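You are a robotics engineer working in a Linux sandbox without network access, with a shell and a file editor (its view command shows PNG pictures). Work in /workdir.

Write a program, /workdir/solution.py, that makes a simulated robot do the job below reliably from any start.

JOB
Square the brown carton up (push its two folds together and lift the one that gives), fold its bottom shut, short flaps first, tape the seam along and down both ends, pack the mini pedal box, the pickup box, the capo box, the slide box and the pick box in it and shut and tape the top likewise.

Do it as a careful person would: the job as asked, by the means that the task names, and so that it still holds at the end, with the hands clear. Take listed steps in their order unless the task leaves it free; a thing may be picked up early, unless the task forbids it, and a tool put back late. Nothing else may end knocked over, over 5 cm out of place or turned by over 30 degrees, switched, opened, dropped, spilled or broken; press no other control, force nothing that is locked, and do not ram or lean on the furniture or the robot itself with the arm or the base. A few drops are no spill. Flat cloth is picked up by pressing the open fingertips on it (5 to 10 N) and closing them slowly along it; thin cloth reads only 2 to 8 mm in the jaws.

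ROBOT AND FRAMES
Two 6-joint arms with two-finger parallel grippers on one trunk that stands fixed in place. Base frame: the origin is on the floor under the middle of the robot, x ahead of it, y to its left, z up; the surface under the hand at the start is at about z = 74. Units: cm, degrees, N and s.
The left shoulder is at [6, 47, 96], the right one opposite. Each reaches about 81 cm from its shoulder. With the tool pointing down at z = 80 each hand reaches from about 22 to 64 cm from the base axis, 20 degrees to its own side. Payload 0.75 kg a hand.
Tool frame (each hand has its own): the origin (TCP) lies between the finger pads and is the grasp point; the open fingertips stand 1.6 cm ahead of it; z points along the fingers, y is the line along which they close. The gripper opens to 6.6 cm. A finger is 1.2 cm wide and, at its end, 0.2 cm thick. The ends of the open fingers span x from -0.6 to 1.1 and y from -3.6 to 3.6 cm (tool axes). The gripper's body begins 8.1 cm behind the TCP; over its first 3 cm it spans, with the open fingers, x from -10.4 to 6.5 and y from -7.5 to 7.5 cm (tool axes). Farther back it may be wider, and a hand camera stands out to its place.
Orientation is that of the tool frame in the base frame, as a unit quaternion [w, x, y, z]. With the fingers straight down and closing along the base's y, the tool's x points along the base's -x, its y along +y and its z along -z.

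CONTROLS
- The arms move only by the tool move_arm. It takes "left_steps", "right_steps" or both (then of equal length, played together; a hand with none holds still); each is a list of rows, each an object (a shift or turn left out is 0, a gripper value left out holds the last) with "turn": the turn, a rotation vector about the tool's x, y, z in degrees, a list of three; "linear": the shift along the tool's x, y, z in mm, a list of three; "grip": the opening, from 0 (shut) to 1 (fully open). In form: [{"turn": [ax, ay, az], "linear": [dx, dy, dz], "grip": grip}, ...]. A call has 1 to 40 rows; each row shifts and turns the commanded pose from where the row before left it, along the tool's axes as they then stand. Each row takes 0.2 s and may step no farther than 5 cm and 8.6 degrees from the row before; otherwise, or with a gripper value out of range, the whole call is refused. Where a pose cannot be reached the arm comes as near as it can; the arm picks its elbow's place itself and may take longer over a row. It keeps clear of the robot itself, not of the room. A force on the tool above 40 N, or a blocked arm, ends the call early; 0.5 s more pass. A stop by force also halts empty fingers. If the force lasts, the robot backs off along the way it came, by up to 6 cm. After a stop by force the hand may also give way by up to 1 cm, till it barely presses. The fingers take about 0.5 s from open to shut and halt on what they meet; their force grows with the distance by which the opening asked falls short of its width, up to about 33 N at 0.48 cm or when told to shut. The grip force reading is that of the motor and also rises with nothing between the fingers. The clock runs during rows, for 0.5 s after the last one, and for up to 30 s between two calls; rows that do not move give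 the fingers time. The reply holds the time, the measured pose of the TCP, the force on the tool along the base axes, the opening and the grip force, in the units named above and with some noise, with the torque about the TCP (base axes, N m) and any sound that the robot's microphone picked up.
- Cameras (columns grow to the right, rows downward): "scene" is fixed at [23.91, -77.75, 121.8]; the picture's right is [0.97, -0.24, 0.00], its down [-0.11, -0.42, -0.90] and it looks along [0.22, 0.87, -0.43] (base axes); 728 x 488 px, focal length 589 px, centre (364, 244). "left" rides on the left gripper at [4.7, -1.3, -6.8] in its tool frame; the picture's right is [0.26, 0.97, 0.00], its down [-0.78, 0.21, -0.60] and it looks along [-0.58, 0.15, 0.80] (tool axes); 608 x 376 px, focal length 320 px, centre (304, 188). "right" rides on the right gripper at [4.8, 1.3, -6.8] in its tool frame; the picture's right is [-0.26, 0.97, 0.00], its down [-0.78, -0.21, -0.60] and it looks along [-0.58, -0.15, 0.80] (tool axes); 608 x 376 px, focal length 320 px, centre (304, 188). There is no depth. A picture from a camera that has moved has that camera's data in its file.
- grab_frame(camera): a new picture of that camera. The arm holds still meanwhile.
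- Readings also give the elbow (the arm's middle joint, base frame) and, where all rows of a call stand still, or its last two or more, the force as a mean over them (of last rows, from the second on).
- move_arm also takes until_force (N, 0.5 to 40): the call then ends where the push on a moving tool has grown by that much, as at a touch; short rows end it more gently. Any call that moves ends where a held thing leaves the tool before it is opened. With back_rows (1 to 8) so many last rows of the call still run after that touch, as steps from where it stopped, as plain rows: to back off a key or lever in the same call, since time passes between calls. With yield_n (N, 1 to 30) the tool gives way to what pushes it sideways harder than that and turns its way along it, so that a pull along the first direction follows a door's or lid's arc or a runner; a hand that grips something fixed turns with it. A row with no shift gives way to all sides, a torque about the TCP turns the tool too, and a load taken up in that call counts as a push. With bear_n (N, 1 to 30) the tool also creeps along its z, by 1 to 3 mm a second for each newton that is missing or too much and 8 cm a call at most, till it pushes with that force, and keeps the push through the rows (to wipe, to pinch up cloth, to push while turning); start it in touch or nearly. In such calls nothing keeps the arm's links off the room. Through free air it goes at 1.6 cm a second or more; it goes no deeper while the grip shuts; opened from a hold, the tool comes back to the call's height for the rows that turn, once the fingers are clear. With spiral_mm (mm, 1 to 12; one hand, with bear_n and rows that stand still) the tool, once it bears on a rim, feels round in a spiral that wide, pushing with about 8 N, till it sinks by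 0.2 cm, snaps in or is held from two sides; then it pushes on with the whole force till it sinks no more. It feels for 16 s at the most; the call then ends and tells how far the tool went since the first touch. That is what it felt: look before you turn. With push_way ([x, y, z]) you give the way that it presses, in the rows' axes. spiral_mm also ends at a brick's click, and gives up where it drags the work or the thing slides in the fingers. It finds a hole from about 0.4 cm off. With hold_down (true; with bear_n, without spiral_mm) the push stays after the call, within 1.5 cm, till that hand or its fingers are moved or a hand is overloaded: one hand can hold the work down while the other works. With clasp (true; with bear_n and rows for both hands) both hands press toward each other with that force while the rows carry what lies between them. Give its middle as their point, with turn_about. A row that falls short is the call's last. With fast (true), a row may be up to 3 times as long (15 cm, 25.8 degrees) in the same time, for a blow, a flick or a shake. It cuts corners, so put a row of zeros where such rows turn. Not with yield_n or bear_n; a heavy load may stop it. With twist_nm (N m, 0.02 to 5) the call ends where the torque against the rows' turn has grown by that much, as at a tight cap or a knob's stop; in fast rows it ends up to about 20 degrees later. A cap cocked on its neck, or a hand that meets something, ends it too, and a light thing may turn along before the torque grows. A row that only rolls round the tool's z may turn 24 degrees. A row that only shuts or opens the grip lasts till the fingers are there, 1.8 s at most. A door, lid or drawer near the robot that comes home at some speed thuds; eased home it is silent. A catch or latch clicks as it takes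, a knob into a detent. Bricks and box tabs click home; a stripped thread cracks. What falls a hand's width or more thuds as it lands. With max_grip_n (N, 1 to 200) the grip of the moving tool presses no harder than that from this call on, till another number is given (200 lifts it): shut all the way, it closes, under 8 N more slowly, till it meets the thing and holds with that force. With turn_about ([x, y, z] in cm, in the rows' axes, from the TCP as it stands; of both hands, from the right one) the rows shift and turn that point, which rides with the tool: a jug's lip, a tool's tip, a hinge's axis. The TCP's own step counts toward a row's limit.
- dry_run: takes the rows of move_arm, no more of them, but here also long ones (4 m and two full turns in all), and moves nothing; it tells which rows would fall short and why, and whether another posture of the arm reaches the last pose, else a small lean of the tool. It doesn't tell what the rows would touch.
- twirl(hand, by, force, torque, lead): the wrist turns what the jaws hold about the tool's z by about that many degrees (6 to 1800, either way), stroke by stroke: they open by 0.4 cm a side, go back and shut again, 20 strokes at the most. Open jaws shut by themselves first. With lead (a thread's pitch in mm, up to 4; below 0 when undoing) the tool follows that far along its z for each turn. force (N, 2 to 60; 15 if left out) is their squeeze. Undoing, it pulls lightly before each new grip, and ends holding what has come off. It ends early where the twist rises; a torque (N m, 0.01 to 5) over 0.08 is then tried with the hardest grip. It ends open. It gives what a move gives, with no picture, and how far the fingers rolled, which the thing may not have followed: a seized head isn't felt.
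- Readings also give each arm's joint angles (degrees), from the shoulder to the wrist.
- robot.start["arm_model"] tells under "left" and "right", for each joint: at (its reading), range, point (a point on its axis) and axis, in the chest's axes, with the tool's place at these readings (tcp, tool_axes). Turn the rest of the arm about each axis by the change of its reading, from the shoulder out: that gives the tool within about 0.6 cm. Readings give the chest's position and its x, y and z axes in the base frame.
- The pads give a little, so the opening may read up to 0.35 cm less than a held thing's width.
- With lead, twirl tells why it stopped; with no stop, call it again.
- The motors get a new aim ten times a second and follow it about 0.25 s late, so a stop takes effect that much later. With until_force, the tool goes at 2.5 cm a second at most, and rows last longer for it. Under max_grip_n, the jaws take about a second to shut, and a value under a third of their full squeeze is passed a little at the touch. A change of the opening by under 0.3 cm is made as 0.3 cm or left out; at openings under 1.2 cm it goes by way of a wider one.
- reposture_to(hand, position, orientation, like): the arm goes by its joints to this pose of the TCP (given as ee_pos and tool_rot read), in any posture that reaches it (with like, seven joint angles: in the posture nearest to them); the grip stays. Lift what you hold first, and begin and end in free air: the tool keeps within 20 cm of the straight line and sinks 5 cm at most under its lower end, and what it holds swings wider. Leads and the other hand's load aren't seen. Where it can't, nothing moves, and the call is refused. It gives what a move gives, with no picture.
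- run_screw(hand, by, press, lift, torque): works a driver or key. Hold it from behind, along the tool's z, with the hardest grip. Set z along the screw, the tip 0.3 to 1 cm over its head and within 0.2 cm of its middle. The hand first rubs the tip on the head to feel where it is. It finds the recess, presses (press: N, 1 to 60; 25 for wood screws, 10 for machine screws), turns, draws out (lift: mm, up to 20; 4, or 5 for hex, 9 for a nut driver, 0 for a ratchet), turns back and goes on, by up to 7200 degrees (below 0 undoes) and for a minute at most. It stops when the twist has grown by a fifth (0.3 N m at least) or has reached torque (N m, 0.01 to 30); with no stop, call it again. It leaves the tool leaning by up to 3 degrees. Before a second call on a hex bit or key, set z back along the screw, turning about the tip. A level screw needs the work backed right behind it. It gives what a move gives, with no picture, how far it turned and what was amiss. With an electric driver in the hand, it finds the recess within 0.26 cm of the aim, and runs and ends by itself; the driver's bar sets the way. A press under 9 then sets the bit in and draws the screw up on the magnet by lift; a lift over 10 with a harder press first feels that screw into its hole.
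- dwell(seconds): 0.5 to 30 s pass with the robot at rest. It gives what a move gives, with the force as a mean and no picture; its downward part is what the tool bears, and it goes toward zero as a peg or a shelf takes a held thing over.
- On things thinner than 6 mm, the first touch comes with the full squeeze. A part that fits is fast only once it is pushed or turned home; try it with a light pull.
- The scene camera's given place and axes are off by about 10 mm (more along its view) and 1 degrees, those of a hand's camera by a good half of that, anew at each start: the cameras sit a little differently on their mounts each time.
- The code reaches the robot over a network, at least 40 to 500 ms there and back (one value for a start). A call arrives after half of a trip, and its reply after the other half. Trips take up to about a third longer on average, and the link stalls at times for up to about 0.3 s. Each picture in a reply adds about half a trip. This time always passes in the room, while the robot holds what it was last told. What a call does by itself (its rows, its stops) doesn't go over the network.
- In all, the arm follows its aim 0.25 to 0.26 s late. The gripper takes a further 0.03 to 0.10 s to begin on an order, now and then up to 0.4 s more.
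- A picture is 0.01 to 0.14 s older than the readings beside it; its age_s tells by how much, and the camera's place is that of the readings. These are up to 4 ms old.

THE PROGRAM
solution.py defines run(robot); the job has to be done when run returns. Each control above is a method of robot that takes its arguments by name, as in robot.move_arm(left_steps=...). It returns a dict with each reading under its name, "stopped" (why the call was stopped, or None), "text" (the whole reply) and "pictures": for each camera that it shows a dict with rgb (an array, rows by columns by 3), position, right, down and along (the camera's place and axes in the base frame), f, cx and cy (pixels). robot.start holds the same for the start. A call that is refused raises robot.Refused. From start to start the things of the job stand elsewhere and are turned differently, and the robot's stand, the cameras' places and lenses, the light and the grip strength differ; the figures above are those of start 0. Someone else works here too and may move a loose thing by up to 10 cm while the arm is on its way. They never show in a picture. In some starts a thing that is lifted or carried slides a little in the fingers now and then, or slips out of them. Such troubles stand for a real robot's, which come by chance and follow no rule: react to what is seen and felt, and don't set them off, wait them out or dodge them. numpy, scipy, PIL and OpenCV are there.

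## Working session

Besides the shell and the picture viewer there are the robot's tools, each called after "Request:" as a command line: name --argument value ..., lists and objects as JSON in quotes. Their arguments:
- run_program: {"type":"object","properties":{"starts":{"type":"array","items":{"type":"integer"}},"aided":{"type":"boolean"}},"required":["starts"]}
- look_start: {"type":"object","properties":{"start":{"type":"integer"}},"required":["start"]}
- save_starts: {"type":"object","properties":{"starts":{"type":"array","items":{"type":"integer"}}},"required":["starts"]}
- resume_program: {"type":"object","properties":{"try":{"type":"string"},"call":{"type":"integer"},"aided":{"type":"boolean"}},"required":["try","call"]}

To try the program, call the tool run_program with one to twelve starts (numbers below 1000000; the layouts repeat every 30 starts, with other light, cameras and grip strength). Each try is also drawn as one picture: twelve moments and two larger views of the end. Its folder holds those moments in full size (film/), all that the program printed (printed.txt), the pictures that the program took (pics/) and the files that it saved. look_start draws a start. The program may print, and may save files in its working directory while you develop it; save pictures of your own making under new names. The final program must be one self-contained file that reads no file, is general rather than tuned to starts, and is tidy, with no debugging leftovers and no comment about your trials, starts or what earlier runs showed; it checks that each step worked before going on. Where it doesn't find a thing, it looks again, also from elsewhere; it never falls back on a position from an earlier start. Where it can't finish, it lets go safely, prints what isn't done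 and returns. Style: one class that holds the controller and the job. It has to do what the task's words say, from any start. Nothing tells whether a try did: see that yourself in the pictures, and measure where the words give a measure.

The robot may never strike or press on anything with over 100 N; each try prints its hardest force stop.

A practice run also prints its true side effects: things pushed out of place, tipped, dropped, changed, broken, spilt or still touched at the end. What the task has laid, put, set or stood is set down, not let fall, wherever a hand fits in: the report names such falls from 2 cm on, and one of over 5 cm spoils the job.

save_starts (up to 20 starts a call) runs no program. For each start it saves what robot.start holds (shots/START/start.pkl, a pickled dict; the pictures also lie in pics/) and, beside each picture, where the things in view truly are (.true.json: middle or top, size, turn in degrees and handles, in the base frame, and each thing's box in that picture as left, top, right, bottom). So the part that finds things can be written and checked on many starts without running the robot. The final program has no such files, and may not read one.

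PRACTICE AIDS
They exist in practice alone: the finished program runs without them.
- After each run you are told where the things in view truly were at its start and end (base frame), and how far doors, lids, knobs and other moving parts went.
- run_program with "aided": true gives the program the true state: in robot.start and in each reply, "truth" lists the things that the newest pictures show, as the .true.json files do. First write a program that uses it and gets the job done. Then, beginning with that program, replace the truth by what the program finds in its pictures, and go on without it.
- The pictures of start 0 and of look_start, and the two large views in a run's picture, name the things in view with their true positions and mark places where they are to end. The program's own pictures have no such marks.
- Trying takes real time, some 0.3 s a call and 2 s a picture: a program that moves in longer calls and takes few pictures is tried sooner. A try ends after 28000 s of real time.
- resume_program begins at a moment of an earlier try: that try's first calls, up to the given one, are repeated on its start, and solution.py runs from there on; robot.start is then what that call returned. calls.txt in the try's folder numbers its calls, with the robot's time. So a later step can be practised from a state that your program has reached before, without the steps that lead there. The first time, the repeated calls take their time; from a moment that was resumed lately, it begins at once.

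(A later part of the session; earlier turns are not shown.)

Request:
run_program --starts '[48,42,33,56,52,50,38,44]' --aided true

```text
start 48: the program ran to its end; ended at 509 s after 227 calls; force stops 0; side effects: none; picture: runs/065_start48/film.png
truly, at the start (base frame, cm): brown carton middle [31.7, -30.6, 74.2], turned -107.0 degrees; mini pedal box middle [41.1, -1.5, 76.6], turned 124.0 degrees; brown carton inside top [27.5, -29.3, 82.3], turned -107.0 degrees; pickup box middle [33.3, 10.1, 76.0], turned 124.0 degrees; capo box middle [50.4, 1.1, 75.6], turned 122.0 degrees; slide box middle [44.4, 10.1, 76.0], turned 122.0 degrees; pick box middle [38.9, 18.3, 75.4], turned 125.0 degrees; brown carton left wall middle [32.6, -27.7, 74.8], turned to 2.0 degrees (shut 90.0, open 0.0); brown carton left top flap middle [41.0, -30.2, 74.8], turned to 0.0 degrees (shut 90.0, open 0.0); brown carton front top flap middle [40.5, -33.2, 74.2], turned to 0.0 degrees (shut 90.0, open 0.0); brown carton left bottom flap middle [24.2, -25.2, 74.8], turned to 0.0 degrees (shut 90.0, open 0.0); brown carton front bottom flap middle [23.0, -28.0, 74.2], turned to 0.0 degrees (shut 90.0, open 0.0); blue order tray middle [40.9, 7.1, 74.6], turned 34.0 degrees; brown carton back wall middle [27.1, -45.9, 75.1], turned to 178.0 degrees (shut 90.0, open 0.0); carton leaflet middle [63.6, -35.1, 87.3], turned -92.0 degrees; brown carton back top flap middle [35.8, -48.5, 75.1], turned to 0.0 degrees (shut 90.0, open 0.0)
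truly, at the end (base frame, cm): brown carton middle [22.5, -21.6, 87.1], turned -90.0 degrees; mini pedal box middle [41.1, -1.5, 76.6], turned 124.0 degrees; brown carton inside top [30.6, -21.6, 91.6], turned -90.0 degrees; pickup box middle [33.3, 10.1, 76.0], turned 124.0 degrees; capo box middle [50.4, 1.1, 75.6], turned 122.0 degrees; slide box middle [44.4, 10.1, 76.0], turned 122.0 degrees; pick box middle [38.9, 18.3, 75.4], turned 125.0 degrees; brown carton left bottom flap middle [30.6, -14.6, 92.0], turned to 88.2 degrees (shut 90.0, open 0.0); brown carton right bottom flap middle [30.7, -28.9, 91.6], turned to 92.6 degrees (shut 90.0, open 0.0); brown carton back bottom flap middle [35.6, -21.9, 94.7], turned to 52.8 degrees (shut 90.0, open 0.0); brown carton front bottom flap middle [25.7, -21.6, 94.7], turned to 52.6 degrees (shut 90.0, open 0.0); brown carton left wall middle [30.7, -10.5, 87.1], turned to 88.8 degrees (shut 90.0, open 0.0); brown carton right wall middle [30.7, -32.9, 87.1], turned to 88.8 degrees (shut 90.0, open 0.0); brown carton back wall middle [38.8, -21.9, 87.1], turned to 91.2 degrees (shut 90.0, open 0.0); brown carton left top flap middle [30.7, -10.6, 78.4], turned to 0.2 degrees (shut 90.0, open 0.0); brown carton right top flap middle [30.7, -32.9, 78.4], turned to 0.0 degrees (shut 90.0, open 0.0)
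truly, parts that move: brown carton left wall turns from 90 (shut) to 0 (open) degrees: 2 at the start, 2 to 135.1 on the way, 88.8 at the end; brown carton left top flap turns from 90 (shut) to 0 (open) degrees: 0 at the start, 0 to 0.2 on the way, 0.2 at the end; brown carton front top flap turns from 90 (shut) to 0 (open) degrees: 0 at the start, -2.7 to 1.5 on the way, 0.6 at the end; brown carton left bottom flap turns from 90 (shut) to 0 (open) degrees: 0 at the start, 0 to 141.1 on the way, 88.2 at the end; brown carton front bottom flap turns from 90 (shut) to 0 (open) degrees: 0 at the start, -0.5 to 90.6 on the way, 52.6 at the end; brown carton back wall turns from 90 (shut) to 0 (open) degrees: 178 at the start, 45 to 178 on the way, 91.2 at the end; brown carton back top flap turns from 90 (shut) to 0 (open) degrees: 0 at the start, 0 to 4 on the way, 0.7 at the end; brown carton back bottom flap turns from 90 (shut) to 0 (open) degrees: 0 at the start, -5.5 to 90.6 on the way, 52.8 at the end
   pts 436 top err 0.01 ground (31.7,-30.6,74.0,-107) gun (37.5,-67.2,76.9,0) rel (33.4,16.1,2.9,107)
   grip [-6.9 -1.4 -1.6] phi 58.2 2.16
   retry: tip there is no room to tip the carton over
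TROUBLE in tip there is no room to tip the carton over 1253
square:26@60 stand:74@169 short:90@212 long:105@251 gun:136@302 inhand:145@321 tape:153@337 down:185@416 flip:196@444 tip:227@509 end 509

start 42: the program ran to its end; ended at 400 s after 199 calls; force stops 0; side effects: none; picture: runs/065_start42/film.png
truly, at the start (base frame, cm): brown carton middle [42.4, -23.2, 74.2], turned -91.0 degrees; mini pedal box middle [54.3, 17.9, 76.6], turned -114.0 degrees; brown carton inside top [37.9, -23.1, 82.3], turned -91.0 degrees; pickup box middle [48.6, 5.1, 76.0], turned -114.0 degrees; capo box middle [47.2, 24.4, 75.6], turned -116.0 degrees; slide box middle [42.8, 14.6, 76.0], turned -116.0 degrees; pick box middle [38.7, 5.6, 75.4], turned -113.0 degrees; brown carton left bottom flap middle [33.7, -20.0, 74.8], turned to 0.0 degrees (shut 90.0, open 0.0); brown carton left wall middle [42.5, -20.2, 74.8], turned to 2.0 degrees (shut 90.0, open 0.0); brown carton front bottom flap middle [33.3, -23.0, 74.2], turned to 0.0 degrees (shut 90.0, open 0.0); brown carton left top flap middle [51.2, -20.3, 74.8], turned to 0.0 degrees (shut 90.0, open 0.0); brown carton front top flap middle [51.5, -23.3, 74.2], turned to 0.0 degrees (shut 90.0, open 0.0); blue order tray middle [47.2, 13.2, 74.6], turned 156.0 degrees; brown carton back bottom flap middle [33.0, -39.0, 75.1], turned to 0.0 degrees (shut 90.0, open 0.0); brown carton back wall middle [42.1, -39.2, 75.1], turned to 178.0 degrees (shut 90.0, open 0.0); brown carton right bottom flap middle [33.3, -42.0, 74.5], turned to -0.0 degrees (shut 90.0, open 0.0)
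truly, at the end (base frame, cm): mini pedal box middle [54.4, 17.9, 76.6], turned -114.0 degrees; brown carton inside top [30.8, -26.4, 82.3], turned -88.0 degrees; pickup box middle [48.7, 6.1, 76.0], turned -111.0 degrees; capo box middle [47.2, 24.4, 75.6], turned -116.0 degrees; slide box middle [42.8, 14.6, 76.0], turned -116.0 degrees; pick box middle [38.7, 5.7, 75.4], turned -113.0 degrees; brown carton left bottom flap middle [26.4, -23.5, 74.9], turned to -0.8 degrees (shut 90.0, open 0.0); brown carton front bottom flap middle [26.2, -26.5, 74.2], turned to 1.0 degrees (shut 90.0, open 0.0); brown carton back bottom flap middle [26.8, -42.5, 75.2], turned to -1.0 degrees (shut 90.0, open 0.0); brown carton left wall middle [35.2, -23.2, 74.8], turned to 2.0 degrees (shut 90.0, open 0.0); brown carton back wall middle [35.9, -42.2, 75.1], turned to 178.0 degrees (shut 90.0, open 0.0); brown carton right wall middle [36.0, -45.2, 74.5], turned to 2.0 degrees (shut 90.0, open 0.0); brown carton left top flap middle [43.9, -22.8, 74.9], turned to -0.9 degrees (shut 90.0, open 0.0); brown carton front top flap middle [44.4, -25.8, 74.2], turned to 0.8 degrees (shut 90.0, open 0.0); brown carton back top flap middle [45.0, -41.8, 75.1], turned to 0.0 degrees (shut 90.0, open 0.0); brown carton right top flap middle [44.8, -44.8, 74.5], turned to -0.0 degrees (shut 90.0, open 0.0)
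truly, parts that move: brown carton left bottom flap turns from 90 (shut) to 0 (open) degrees: 0 at the start, -0.9 to 0 on the way, -0.8 at the end; brown carton left wall turns from 90 (shut) to 0 (open) degrees: 2 at the start, 2 to 79.9 on the way, 2 at the end; brown carton front bottom flap turns from 90 (shut) to 0 (open) degrees: 0 at the start, 0 to 1.2 on the way, 1 at the end; brown carton left top flap turns from 90 (shut) to 0 (open) degrees: 0 at the start, -1 to 0.1 on the way, -0.9 at the end; brown carton front top flap turns from 90 (shut) to 0 (open) degrees: 0 at the start, 0 to 1.3 on the way, 0.8 at the end; brown carton back bottom flap turns from 90 (shut) to 0 (open) degrees: 0 at the start, -1.1 to 0 on the way, -1 at the end; brown carton back wall turns from 90 (shut) to 0 (open) degrees: 178 at the start, 100.1 to 178 on the way, 178 at the end; brown carton right bottom flap turns from 90 (shut) to 0 (open) degrees: -0 at the start, -0 to 1.3 on the way, 1 at the end
   pts 547 top err 0.01 ground (42.4,-23.2,74.0,-91) gun (41.5,-63.0,76.9,0) rel (39.8,-0.2,2.8,91)
TROUBLE in square it did not work 1593
square:26@48 end 400

start 33: the program ran to its end; ended at 646 s after 327 calls; force stops 0; side effects: order pedal is still touched; picture: runs/065_start33/film.png
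truly, at the start (base frame, cm): brown carton middle [46.4, -13.5, 74.2], turned -95.0 degrees; mini pedal box middle [57.1, 21.0, 76.6], turned -179.0 degrees; brown carton inside top [42.0, -13.1, 82.3], turned -95.0 degrees; pickup box middle [43.1, 20.8, 76.0], turned -179.0 degrees; capo box middle [59.9, 30.3, 75.6], turned 179.0 degrees; slide box middle [49.1, 30.1, 76.0], turned 179.0 degrees; pick box middle [39.3, 29.9, 75.4], turned -178.0 degrees; blue order tray middle [49.8, 25.5, 74.6], turned 91.0 degrees; brown carton left bottom flap middle [38.0, -9.8, 74.8], turned to 0.0 degrees (shut 90.0, open 0.0); brown carton front bottom flap middle [37.3, -12.7, 74.2], turned to 0.0 degrees (shut 90.0, open 0.0); brown carton left wall middle [46.7, -10.5, 74.8], turned to 2.0 degrees (shut 90.0, open 0.0); brown carton back bottom flap middle [35.9, -28.6, 75.1], turned to 0.0 degrees (shut 90.0, open 0.0); brown carton back wall middle [45.0, -29.5, 75.1], turned to 178.0 degrees (shut 90.0, open 0.0); brown carton left top flap middle [55.4, -11.3, 74.8], turned to 0.0 degrees (shut 90.0, open 0.0); brown carton front top flap middle [55.5, -14.3, 74.2], turned to 0.0 degrees (shut 90.0, open 0.0)
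truly, at the end (base frame, cm): brown carton middle [39.0, -32.5, 79.2], turned -165.0 degrees; mini pedal box middle [58.0, 16.8, 76.6], turned 179.0 degrees; brown carton inside top [36.8, -24.6, 74.8], turned -165.0 degrees; pickup box middle [43.8, -24.7, 76.4], turned 104.0 degrees; capo box middle [60.4, 28.4, 75.6], turned 177.0 degrees; slide box middle [31.6, -28.3, 76.3], turned 104.0 degrees; pick box middle [39.9, 28.4, 75.4], turned -180.0 degrees; blue order tray middle [50.2, 23.5, 74.6], turned 89.0 degrees; brown carton front top flap middle [39.7, -35.1, 87.4], turned to -40.3 degrees (shut 90.0, open 0.0); brown carton right top flap middle [25.8, -27.7, 88.0], turned to 0.1 degrees (shut 90.0, open 0.0); brown carton back top flap middle [34.1, -16.9, 88.4], turned to 0.3 degrees (shut 90.0, open 0.0); brown carton left top flap middle [47.3, -21.8, 88.0], turned to 0.0 degrees (shut 90.0, open 0.0); brown carton right wall middle [25.7, -27.6, 79.3], turned to 87.8 degrees (shut 90.0, open 0.0); brown carton front bottom flap middle [37.9, -28.6, 74.2], turned to 90.1 degrees (shut 90.0, open 0.0); brown carton left wall middle [47.3, -21.8, 79.3], turned to 87.8 degrees (shut 90.0, open 0.0); brown carton back wall middle [34.1, -16.9, 79.3], turned to 92.2 degrees (shut 90.0, open 0.0)
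truly, parts that move: brown carton left bottom flap turns from 90 (shut) to 0 (open) degrees: 0 at the start, 0 to 151.3 on the way, 89.8 at the end; brown carton front bottom flap turns from 90 (shut) to 0 (open) degrees: 0 at the start, 0 to 90.4 on the way, 90.1 at the end; brown carton left wall turns from 90 (shut) to 0 (open) degrees: 2 at the start, 2 to 135 on the way, 87.8 at the end; brown carton back bottom flap turns from 90 (shut) to 0 (open) degrees: 0 at the start, -5.8 to 90.3 on the way, 89.7 at the end; brown carton back wall turns from 90 (shut) to 0 (open) degrees: 178 at the start, 45 to 178 on the way, 92.2 at the end; brown carton left top flap turns from 90 (shut) to 0 (open) degrees: 0 at the start, 0 to 0 on the way, 0 at the end; brown carton front top flap turns from 90 (shut) to 0 (open) degrees: 0 at the start, -84.3 to 1 on the way, -40.3 at the end; brown carton back top flap turns from 90 (shut) to 0 (open) degrees: 0 at the start, -6.3 to 1.8 on the way, 0.3 at the end
   pts 748 top err 0.01 ground (46.4,-13.5,74.0,-95) gun (45.8,-46.7,76.9,-8) rel (33.1,2.3,2.9,87)
   grip [-4.8 -1.7  0.7] phi 55.4 2.16
TROUBLE in pedal the mini pedal box is not between the fingers 1568
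square:26@53 stand:74@150 short:90@185 long:105@216 gun:136@260 inhand:145@278 tape:153@290 down:181@355 flip:192@380 tip:208@411 stand2:224@437 open:240@474 pickup:264@526 slide:292@578 pedal:320@631 end 646

start 56: the program ran to its end; ended at 497 s after 261 calls; force stops 0; side effects: none; picture: runs/065_start56/film.png
truly, at the start (base frame, cm): brown carton middle [36.0, -10.3, 74.2], turned -71.0 degrees; mini pedal box middle [48.7, 33.0, 76.6], turned -19.0 degrees; brown carton inside top [31.8, -11.7, 82.3], turned -71.0 degrees; pickup box middle [62.0, 28.4, 76.0], turned -19.0 degrees; capo box middle [42.9, 25.2, 75.6], turned -21.0 degrees; slide box middle [53.1, 21.7, 76.0], turned -21.0 degrees; pick box middle [62.3, 18.5, 75.4], turned -18.0 degrees; brown carton left wall middle [35.0, -7.4, 74.8], turned to 2.0 degrees (shut 90.0, open 0.0); brown carton left bottom flap middle [26.7, -10.2, 74.8], turned to 0.0 degrees (shut 90.0, open 0.0); brown carton left top flap middle [43.3, -4.6, 74.8], turned to 0.0 degrees (shut 90.0, open 0.0); brown carton front bottom flap middle [27.3, -13.2, 74.2], turned to 0.0 degrees (shut 90.0, open 0.0); brown carton front top flap middle [44.7, -7.4, 74.2], turned to 0.0 degrees (shut 90.0, open 0.0); brown carton back wall middle [41.1, -25.4, 75.1], turned to 178.0 degrees (shut 90.0, open 0.0); brown carton back bottom flap middle [32.4, -28.3, 75.1], turned to 0.0 degrees (shut 90.0, open 0.0); brown carton back top flap middle [49.7, -22.5, 75.1], turned to 0.0 degrees (shut 90.0, open 0.0); brown carton right wall middle [42.1, -28.3, 74.5], turned to 2.0 degrees (shut 90.0, open 0.0)
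truly, at the end (base frame, cm): brown carton middle [37.7, -29.7, 87.6], turned -170.0 degrees; mini pedal box middle [48.7, 33.0, 76.6], turned -19.0 degrees; brown carton inside top [36.9, -25.6, 79.3], turned -170.0 degrees; pickup box middle [62.0, 28.4, 76.0], turned -19.0 degrees; capo box middle [42.9, 25.2, 75.6], turned -21.0 degrees; slide box middle [53.1, 21.7, 76.0], turned -21.0 degrees; pick box middle [62.3, 18.5, 75.4], turned -18.0 degrees; brown carton front top flap middle [36.7, -24.7, 95.1], turned to -0.2 degrees (shut 90.0, open 0.0); brown carton right top flap middle [24.5, -20.3, 90.2], turned to -0.0 degrees (shut 90.0, open 0.0); brown carton back top flap middle [34.2, -11.4, 85.9], turned to 0.6 degrees (shut 90.0, open 0.0); brown carton right wall middle [25.4, -25.1, 83.0], turned to 89.4 degrees (shut 90.0, open 0.0); brown carton front bottom flap middle [37.9, -31.3, 79.5], turned to 52.1 degrees (shut 90.0, open 0.0); brown carton right bottom flap middle [29.8, -27.0, 79.0], turned to 87.9 degrees (shut 90.0, open 0.0); brown carton left top flap middle [46.5, -16.2, 90.2], turned to 0.0 degrees (shut 90.0, open 0.0); brown carton left bottom flap middle [43.9, -24.5, 79.0], turned to 87.7 degrees (shut 90.0, open 0.0); brown carton left wall middle [47.4, -21.1, 83.0], turned to 89.4 degrees (shut 90.0, open 0.0)
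truly, parts that move: brown carton left wall turns from 90 (shut) to 0 (open) degrees: 2 at the start, 2 to 135 on the way, 89.4 at the end; brown carton left bottom flap turns from 90 (shut) to 0 (open) degrees: 0 at the start, 0 to 149.7 on the way, 87.7 at the end; brown carton left top flap turns from 90 (shut) to 0 (open) degrees: 0 at the start, 0 to 0 on the way, 0 at the end; brown carton front bottom flap turns from 90 (shut) to 0 (open) degrees: 0 at the start, 0 to 90.3 on the way, 52.1 at the end; brown carton front top flap turns from 90 (shut) to 0 (open) degrees: 0 at the start, -0.7 to 2.6 on the way, -0.2 at the end; brown carton back wall turns from 90 (shut) to 0 (open) degrees: 178 at the start, 45 to 178 on the way, 90.6 at the end; brown carton back bottom flap turns from 90 (shut) to 0 (open) degrees: 0 at the start, -5.4 to 90.4 on the way, 55.8 at the end; brown carton back top flap turns from 90 (shut) to 0 (open) degrees: 0 at the start, -4.4 to 9.5 on the way, 0.6 at the end
   pts 499 top err -0.01 ground (36.0,-10.3,74.0,-71) gun (42.3,-42.8,76.9,3) rel (32.8,-4.4,2.9,74)
   grip [-6.  -1.7  0.2] phi 55.3 2.18
   MOVED carton stand2 247 [-0.   0.6 -6.9 55.7 -0.  -0. ]
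   retry: stand2 the carton has moved
   MOVED carton stand2 256 [ 0.   0.6  6.9 55.7 -0.  -0. ]
   retry: stand2 the carton has moved
TROUBLE in stand2 it did not work 1593
square:26@48 stand:74@138 short:90@175 long:105@205 gun:136@248 inhand:145@269 tape:153@283 down:185@353 flip:196@378 tip:212@407 stand2:228@432 end 496

start 52: the program ran to its end; ended at 871 s after 479 calls; force stops 1, the hardest at 46 N; side effects: order carton back top is still touched; order carton front top is still touched; picture: runs/065_start52/film.png
truly, at the start (base frame, cm): brown carton middle [38.9, -19.7, 74.2], turned -106.0 degrees; mini pedal box middle [61.2, 16.0, 76.6], turned -124.0 degrees; brown carton inside top [34.6, -18.5, 82.3], turned -106.0 degrees; pickup box middle [53.3, 4.4, 76.0], turned -124.0 degrees; capo box middle [55.3, 23.6, 75.6], turned -126.0 degrees; slide box middle [49.2, 14.7, 76.0], turned -126.0 degrees; pick box middle [43.7, 6.7, 75.4], turned -123.0 degrees; brown carton left wall middle [39.7, -16.8, 74.8], turned to 2.0 degrees (shut 90.0, open 0.0); brown carton left bottom flap middle [31.3, -14.4, 74.8], turned to 0.0 degrees (shut 90.0, open 0.0); brown carton front bottom flap middle [30.1, -17.2, 74.2], turned to 0.0 degrees (shut 90.0, open 0.0); brown carton left top flap middle [48.1, -19.2, 74.8], turned to 0.0 degrees (shut 90.0, open 0.0); brown carton front top flap middle [47.7, -22.2, 74.2], turned to 0.0 degrees (shut 90.0, open 0.0); brown carton back wall middle [34.5, -35.1, 75.1], turned to 178.0 degrees (shut 90.0, open 0.0); brown carton back bottom flap middle [25.7, -32.6, 75.1], turned to 0.0 degrees (shut 90.0, open 0.0); brown carton back top flap middle [43.3, -37.6, 75.1], turned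 to 0.0 degrees (shut 90.0, open 0.0); brown carton right wall middle [33.6, -38.0, 74.5], turned to 2.0 degrees (shut 90.0, open 0.0)
truly, at the end (base frame, cm): brown carton middle [32.1, -18.9, 79.2], turned 136.0 degrees; mini pedal box middle [36.9, -14.1, 76.5], turned -136.0 degrees; capo box middle [37.3, -14.2, 79.9], turned 44.0 degrees; slide box middle [32.1, -10.6, 76.3], turned 44.0 degrees; pick box middle [36.8, -14.3, 82.1], turned 45.0 degrees; brown carton back top flap middle [40.6, -9.9, 84.3], turned to 90.3 degrees (shut 90.0, open 0.0); brown carton front top flap middle [35.0, -16.0, 84.3], turned to 90.1 degrees (shut 90.0, open 0.0); brown carton right top flap middle [32.7, -8.0, 83.9], turned to 90.0 degrees (shut 90.0, open 0.0); brown carton left top flap middle [42.9, -17.9, 83.9], turned to 90.0 degrees (shut 90.0, open 0.0); brown carton back wall middle [43.4, -7.0, 79.2], turned to 90.5 degrees (shut 90.0, open 0.0); brown carton back bottom flap middle [40.6, -9.9, 74.2], turned to 90.0 degrees (shut 90.0, open 0.0); brown carton front bottom flap middle [35.0, -16.0, 74.2], turned to 90.0 degrees (shut 90.0, open 0.0); brown carton right wall middle [29.7, -5.2, 79.2], turned to 89.5 degrees (shut 90.0, open 0.0); brown carton left wall middle [45.8, -20.7, 79.2], turned to 89.5 degrees (shut 90.0, open 0.0); brown carton right bottom flap middle [32.7, -8.0, 74.5], turned to 89.7 degrees (shut 90.0, open 0.0); brown carton left bottom flap middle [42.9, -17.9, 74.5], turned to 89.7 degrees (shut 90.0, open 0.0)
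truly, parts that move: brown carton left wall turns from 90 (shut) to 0 (open) degrees: 2 at the start, 2 to 135.1 on the way, 89.5 at the end; brown carton left bottom flap turns from 90 (shut) to 0 (open) degrees: 0 at the start, 0 to 153.4 on the way, 89.7 at the end; brown carton front bottom flap turns from 90 (shut) to 0 (open) degrees: 0 at the start, 0 to 90.4 on the way, 90 at the end; brown carton left top flap turns from 90 (shut) to 0 (open) degrees: 0 at the start, 0 to 136.8 on the way, 90 at the end; brown carton front top flap turns from 90 (shut) to 0 (open) degrees: 0 at the start, -85 to 90.1 on the way, 90.1 at the end; brown carton back wall turns from 90 (shut) to 0 (open) degrees: 178 at the start, 45 to 178 on the way, 90.5 at the end; brown carton back bottom flap turns from 90 (shut) to 0 (open) degrees: 0 at the start, -5.9 to 90.4 on the way, 90 at the end; brown carton back top flap turns from 90 (shut) to 0 (open) degrees: 0 at the start, -4.9 to 90.3 on the way, 90.3 at the end
   pts 574 top err -0.00 ground (38.9,-19.7,74.0,-106) gun (40.4,-62.4,76.9,2) rel (40.6,13.2,2.8,108)
   grip [-5.  -2.   0.5] phi 55.2 2.17
  STOP 479 stopped in row 6 (right hand): the force on the tool passed its limit at 46 N (the readings are from after the stop); the commanded pose is now the me
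   retry: long2 stopped in row 6 (right hand): the force on the tool passed its limit at 46 N (the readings are from after the stop); the commanded pose is now the measured one
TROUBLE in long2 stopped in row 6 (right hand): the force on the tool passed its limit at 46 N (the readings are from after the stop); the commanded pose is now the measured one 1318
square:26@49 stand:85@160 short:101@196 long:116@225 gun:147@266 inhand:156@286 tape:164@299 down:192@359 flip:203@383 tip:219@414 stand2:235@438 open:251@472 pickup:275@520 slide:303@568 pedal:331@618 capo:359@670 pick:387@718 tow2:419@769 short2:443@818 long2:458@848 end 871

start 50: the program ran to its end; ended at 1047 s after 535 calls; force stops 0; side effects: none; picture: runs/065_start50/film.png
truly, at the start (base frame, cm): mini pedal box middle [37.7, 13.5, 76.6], turned 98.0 degrees; brown carton inside top [32.1, -13.9, 82.3], turned -88.0 degrees; pickup box middle [35.8, 27.4, 76.0], turned 98.0 degrees; capo box middle [47.2, 11.8, 75.6], turned 96.0 degrees; slide box middle [45.7, 22.5, 76.0], turned 96.0 degrees; pick box middle [44.4, 32.2, 75.4], turned 99.0 degrees; brown carton left wall middle [36.4, -10.8, 74.8], turned to 2.0 degrees (shut 90.0, open 0.0); brown carton left bottom flap middle [27.7, -11.1, 74.8], turned to 0.0 degrees (shut 90.0, open 0.0); brown carton front bottom flap middle [27.4, -14.1, 74.2], turned to 0.0 degrees (shut 90.0, open 0.0); blue order tray middle [41.3, 21.3, 74.6], turned 8.0 degrees; brown carton left top flap middle [45.1, -10.4, 74.8], turned to 0.0 degrees (shut 90.0, open 0.0); brown carton front top flap middle [45.6, -13.4, 74.2], turned to 0.0 degrees (shut 90.0, open 0.0); brown carton back wall middle [37.1, -29.7, 75.1], turned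 to 178.0 degrees (shut 90.0, open 0.0); brown carton back bottom flap middle [28.0, -30.1, 75.1], turned to 0.0 degrees (shut 90.0, open 0.0); brown carton back top flap middle [46.2, -29.4, 75.1], turned to 0.0 degrees (shut 90.0, open 0.0); brown carton right wall middle [37.2, -32.8, 74.5], turned to 2.0 degrees (shut 90.0, open 0.0)
truly, at the end (base frame, cm): brown carton middle [33.1, -20.3, 79.2], turned 138.0 degrees; brown carton back top flap middle [41.2, -11.0, 84.3], turned to 90.3 degrees (shut 90.0, open 0.0); brown carton left top flap middle [43.8, -18.9, 83.9], turned to 90.0 degrees (shut 90.0, open 0.0); brown carton front top flap middle [35.8, -17.3, 84.3], turned to 90.2 degrees (shut 90.0, open 0.0); brown carton right top flap middle [33.2, -9.4, 83.9], turned to 90.0 degrees (shut 90.0, open 0.0); brown carton back wall middle [43.9, -8.0, 79.2], turned to 90.4 degrees (shut 90.0, open 0.0); brown carton right wall middle [30.1, -6.7, 79.2], turned to 89.6 degrees (shut 90.0, open 0.0); blue order tray middle [41.3, 21.3, 74.6], turned 8.0 degrees; brown carton left wall middle [46.9, -21.6, 79.2], turned to 89.6 degrees (shut 90.0, open 0.0); brown carton front bottom flap middle [35.8, -17.3, 74.2], turned to 90.0 degrees (shut 90.0, open 0.0); red tape gun middle [43.8, -45.8, 76.9], turned 13.0 degrees; carton leaflet middle [73.2, -19.5, 87.3], turned -84.0 degrees
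truly, parts that move: brown carton left wall turns from 90 (shut) to 0 (open) degrees: 2 at the start, 2 to 135 on the way, 89.6 at the end; brown carton left bottom flap turns from 90 (shut) to 0 (open) degrees: 0 at the start, 0 to 153.5 on the way, 89.7 at the end; brown carton front bottom flap turns from 90 (shut) to 0 (open) degrees: 0 at the start, 0 to 90.4 on the way, 90 at the end; brown carton left top flap turns from 90 (shut) to 0 (open) degrees: 0 at the start, 0 to 136.9 on the way, 90 at the end; brown carton front top flap turns from 90 (shut) to 0 (open) degrees: 0 at the start, -83.4 to 90.5 on the way, 90.2 at the end; brown carton back wall turns from 90 (shut) to 0 (open) degrees: 178 at the start, 45 to 178 on the way, 90.4 at the end; brown carton back bottom flap turns from 90 (shut) to 0 (open) degrees: 0 at the start, -6.4 to 90.4 on the way, 90 at the end; brown carton back top flap turns from 90 (shut) to 0 (open) degrees: 0 at the start, -5.2 to 90.5 on the way, 90.3 at the end
   pts 378 top err 0.01 ground (36.5,-13.8,74.0,-88) gun (43.4,-47.2,76.9,-1) rel (33.7,5.7,2.9,87)
   grip [-5.4 -1.8 -0.3] phi 54.4 2.18
   grip [-5.4 -1.9 -0.2] phi 54.8 2.18
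square:26@49 stand:76@146 short:92@184 long:107@215 gun:138@260 inhand:147@280 tape:155@295 down:184@360 flip:195@386 tip:211@416 stand2:227@442 open:243@478 pickup:267@530 slide:295@585 pedal:323@640 capo:351@692 pick:379@746 tow2:411@804 short2:435@856 long2:450@888 gun2:481@929 inhand2:490@945 tape2:498@960 down2:526@1025 end 1046

start 38: the program ran to its end; ended at 481 s after 260 calls; force stops 0; side effects: none; picture: runs/065_start38/film.png
truly, at the start (base frame, cm): brown carton middle [35.0, -4.0, 74.2], turned -90.0 degrees; mini pedal box middle [32.4, 26.2, 76.6], turned 76.0 degrees; brown carton inside top [30.5, -4.0, 82.3], turned -90.0 degrees; pickup box middle [35.8, 39.8, 76.0], turned 76.0 degrees; capo box middle [40.6, 21.1, 75.6], turned 74.0 degrees; slide box middle [43.2, 31.6, 76.0], turned 74.0 degrees; pick box middle [45.6, 41.1, 75.4], turned 77.0 degrees; brown carton left bottom flap middle [26.3, -1.0, 74.8], turned to 0.0 degrees (shut 90.0, open 0.0); brown carton left wall middle [35.0, -1.0, 74.8], turned to 2.0 degrees (shut 90.0, open 0.0); brown carton front bottom flap middle [25.9, -4.0, 74.2], turned to 0.0 degrees (shut 90.0, open 0.0); brown carton left top flap middle [43.7, -1.0, 74.8], turned to 0.0 degrees (shut 90.0, open 0.0); brown carton front top flap middle [44.1, -4.0, 74.2], turned to 0.0 degrees (shut 90.0, open 0.0); brown carton back bottom flap middle [25.9, -20.0, 75.1], turned to 0.0 degrees (shut 90.0, open 0.0); blue order tray middle [38.6, 32.1, 74.6], turned -14.0 degrees; brown carton back wall middle [35.0, -20.0, 75.1], turned to 178.0 degrees (shut 90.0, open 0.0); brown carton right bottom flap middle [26.3, -23.0, 74.5], turned to -0.0 degrees (shut 90.0, open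 0.0)
truly, at the end (base frame, cm): brown carton middle [38.1, -31.1, 87.3], turned -171.0 degrees; mini pedal box middle [32.4, 26.2, 76.6], turned 76.0 degrees; brown carton inside top [37.4, -26.7, 79.1], turned -171.0 degrees; pickup box middle [35.8, 39.8, 76.0], turned 76.0 degrees; capo box middle [40.6, 21.1, 75.6], turned 74.0 degrees; slide box middle [43.2, 31.6, 76.0], turned 74.0 degrees; pick box middle [45.6, 41.1, 75.4], turned 77.0 degrees; brown carton front top flap middle [37.3, -26.3, 95.0], turned to 0.2 degrees (shut 90.0, open 0.0); brown carton right top flap middle [25.2, -21.5, 90.2], turned to -0.0 degrees (shut 90.0, open 0.0); brown carton right wall middle [25.9, -26.1, 82.8], turned to 89.8 degrees (shut 90.0, open 0.0); brown carton back top flap middle [35.1, -12.9, 86.3], turned to 4.6 degrees (shut 90.0, open 0.0); brown carton right bottom flap middle [30.4, -28.0, 78.8], turned to 87.8 degrees (shut 90.0, open 0.0); brown carton front bottom flap middle [38.3, -32.5, 79.2], turned to 52.2 degrees (shut 90.0, open 0.0); brown carton left top flap middle [47.3, -17.9, 90.2], turned to 0.0 degrees (shut 90.0, open 0.0); brown carton left bottom flap middle [44.4, -25.8, 78.8], turned to 87.6 degrees (shut 90.0, open 0.0); brown carton left wall middle [48.0, -22.5, 82.8], turned to 89.8 degrees (shut 90.0, open 0.0)
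truly, parts that move: brown carton left bottom flap turns from 90 (shut) to 0 (open) degrees: 0 at the start, 0 to 149.7 on the way, 87.6 at the end; brown carton left wall turns from 90 (shut) to 0 (open) degrees: 2 at the start, 2 to 135 on the way, 89.8 at the end; brown carton front bottom flap turns from 90 (shut) to 0 (open) degrees: 0 at the start, 0 to 90.3 on the way, 52.2 at the end; brown carton left top flap turns from 90 (shut) to 0 (open) degrees: 0 at the start, 0 to 0 on the way, 0 at the end; brown carton front top flap turns from 90 (shut) to 0 (open) degrees: 0 at the start, 0 to 2.9 on the way, 0.2 at the end; brown carton back bottom flap turns from 90 (shut) to 0 (open) degrees: 0 at the start, -5.4 to 90.3 on the way, 57.4 at the end; brown carton back wall turns from 90 (shut) to 0 (open) degrees: 178 at the start, 45 to 178 on the way, 90.2 at the end; brown carton right bottom flap turns from 90 (shut) to 0 (open) degrees: -0 at the start, -0 to 147.6 on the way, 87.8 at the end
   pts 502 top err -0.03 ground (35.0,-4.0,74.0,-90) gun (36.5,-38.0,76.9,0) rel (34.0,1.5,2.9,90)
   grip [-5.7 -1.4  0. ] phi 55.4 2.17
   MOVED carton stand2 246 [-0.   0.5 -7.  57.4  0.  -0. ]
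   retry: stand2 the carton has moved
   MOVED carton stand2 255 [ 0.   0.5  7.  57.4 -0.  -0. ]
   retry: stand2 the carton has moved
TROUBLE in stand2 it did not work 1593
square:26@48 stand:74@138 short:90@170 long:105@201 gun:136@241 inhand:145@262 tape:153@276 down:185@345 flip:195@368 tip:211@393 stand2:227@418 end 481

start 44: the program crashed; ended at 306 s after 144 calls; force stops 0; side effects: none; picture: runs/065_start44/film.png
truly, at the start (base frame, cm): brown carton middle [45.0, -19.0, 74.2], turned -90.0 degrees; mini pedal box middle [64.8, 24.6, 76.6], turned -134.0 degrees; brown carton inside top [40.5, -19.0, 82.3], turned -90.0 degrees; pickup box middle [55.1, 14.5, 76.0], turned -134.0 degrees; capo box middle [60.3, 33.1, 75.6], turned -136.0 degrees; slide box middle [52.8, 25.4, 76.0], turned -136.0 degrees; pick box middle [46.0, 18.4, 75.4], turned -133.0 degrees; brown carton left bottom flap middle [36.3, -16.0, 74.8], turned to 0.0 degrees (shut 90.0, open 0.0); brown carton front bottom flap middle [35.9, -19.0, 74.2], turned to 0.0 degrees (shut 90.0, open 0.0); brown carton left wall middle [45.0, -16.0, 74.8], turned to 2.0 degrees (shut 90.0, open 0.0); brown carton left top flap middle [53.7, -16.0, 74.8], turned to 0.0 degrees (shut 90.0, open 0.0); brown carton back bottom flap middle [35.9, -35.0, 75.1], turned to 0.0 degrees (shut 90.0, open 0.0); brown carton front top flap middle [54.1, -19.0, 74.2], turned to 0.0 degrees (shut 90.0, open 0.0); brown carton back wall middle [45.0, -35.0, 75.1], turned to 178.0 degrees (shut 90.0, open 0.0); brown carton right bottom flap middle [36.3, -38.0, 74.5], turned to -0.0 degrees (shut 90.0, open 0.0); brown carton right wall middle [45.0, -38.0, 74.5], turned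 to 2.0 degrees (shut 90.0, open 0.0)
truly, at the end (base frame, cm): brown carton middle [44.1, -8.1, 87.1], turned 140.0 degrees; mini pedal box middle [64.8, 24.6, 76.6], turned -134.0 degrees; pickup box middle [55.1, 14.5, 76.0], turned -134.0 degrees; capo box middle [60.3, 33.1, 75.6], turned -136.0 degrees; slide box middle [52.8, 25.4, 76.0], turned -136.0 degrees; pick box middle [46.0, 18.4, 75.4], turned -133.0 degrees; brown carton right bottom flap middle [33.2, -9.7, 91.9], turned to 88.6 degrees (shut 90.0, open 0.0); brown carton back bottom flap middle [35.3, -17.9, 94.7], turned to 53.2 degrees (shut 90.0, open 0.0); brown carton front bottom flap middle [42.0, -10.6, 94.6], turned to 53.3 degrees (shut 90.0, open 0.0); brown carton right wall middle [30.1, -7.0, 87.1], turned to 88.3 degrees (shut 90.0, open 0.0); brown carton left bottom flap middle [44.2, -18.7, 91.6], turned to 93.3 degrees (shut 90.0, open 0.0); brown carton back wall middle [33.2, -20.4, 87.1], turned to 91.7 degrees (shut 90.0, open 0.0); brown carton left wall middle [47.2, -21.5, 87.1], turned to 88.3 degrees (shut 90.0, open 0.0); brown carton right top flap middle [30.1, -7.0, 78.4], turned to -0.0 degrees (shut 90.0, open 0.0); brown carton back top flap middle [33.3, -20.3, 78.0], turned to 1.4 degrees (shut 90.0, open 0.0); brown carton left top flap middle [47.2, -21.5, 78.4], turned to 0.0 degrees (shut 90.0, open 0.0)
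truly, parts that move: brown carton left bottom flap turns from 90 (shut) to 0 (open) degrees: 0 at the start, 0 to 153.5 on the way, 93.3 at the end; brown carton front bottom flap turns from 90 (shut) to 0 (open) degrees: 0 at the start, 0 to 90.4 on the way, 53.3 at the end; brown carton left wall turns from 90 (shut) to 0 (open) degrees: 2 at the start, 2 to 135 on the way, 88.3 at the end; brown carton left top flap turns from 90 (shut) to 0 (open) degrees: 0 at the start, 0 to 0 on the way, 0 at the end; brown carton back bottom flap turns from 90 (shut) to 0 (open) degrees: 0 at the start, -5.6 to 90.4 on the way, 53.2 at the end; brown carton front top flap turns from 90 (shut) to 0 (open) degrees: 0 at the start, 0 to 2.6 on the way, 0 at the end; brown carton back wall turns from 90 (shut) to 0 (open) degrees: 178 at the start, 45 to 178 on the way, 91.7 at the end; brown carton right bottom flap turns from 90 (shut) to 0 (open) degrees: -0 at the start, -0 to 143 on the way, 88.6 at the end
   pts 505 top err -0.01 ground (45.0,-19.0,74.0,-90) gun (46.5,-53.0,76.9,0) rel (34.0,1.5,2.9,90)
  STOP 136 stopped in row 9 (right hand): the held thing left the tool; the commanded pose is now the measured one
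square:26@57 stand:68@146 short:84@185 long:99@219 gun:130@270 inhand:140@294 end 305
Traceback (most recent call last):
  File "solution.py", line 1786, in run
    def run(robot): practise(robot, X)
                    ~~~~~~~~^^^^^^^^^^
  File "solution.py", line 1775, in practise
    j.step = name; step()
                   ~~~~^^
  File "solution.py", line 962, in look_at_held_gun
    self.see_held_gun(self.look_at(middle, ('left',), span=34, slants=(55, 70)))
    ~~~~~~~~~~~~~~~~~^^^^^^^^^^^^^^^^^^^^^^^^^^^^^^^^^^^^^^^^^^^^^^^^^^^^^^^^^^^
  File "solution.py", line 1758, in see_held_gun
    g = s.true_grip(s.truth_of(shots)['red tape gun']); print('   grip', origin(g), 'phi %.1f' % atan(g[0, 2], -g[2, 2]), s.width('right')); s.hold_gun(g)
                    ~~~~~~~~~~~~~~~~~^^^^^^^^^^^^^^^^
KeyError: 'red tape gun'
```

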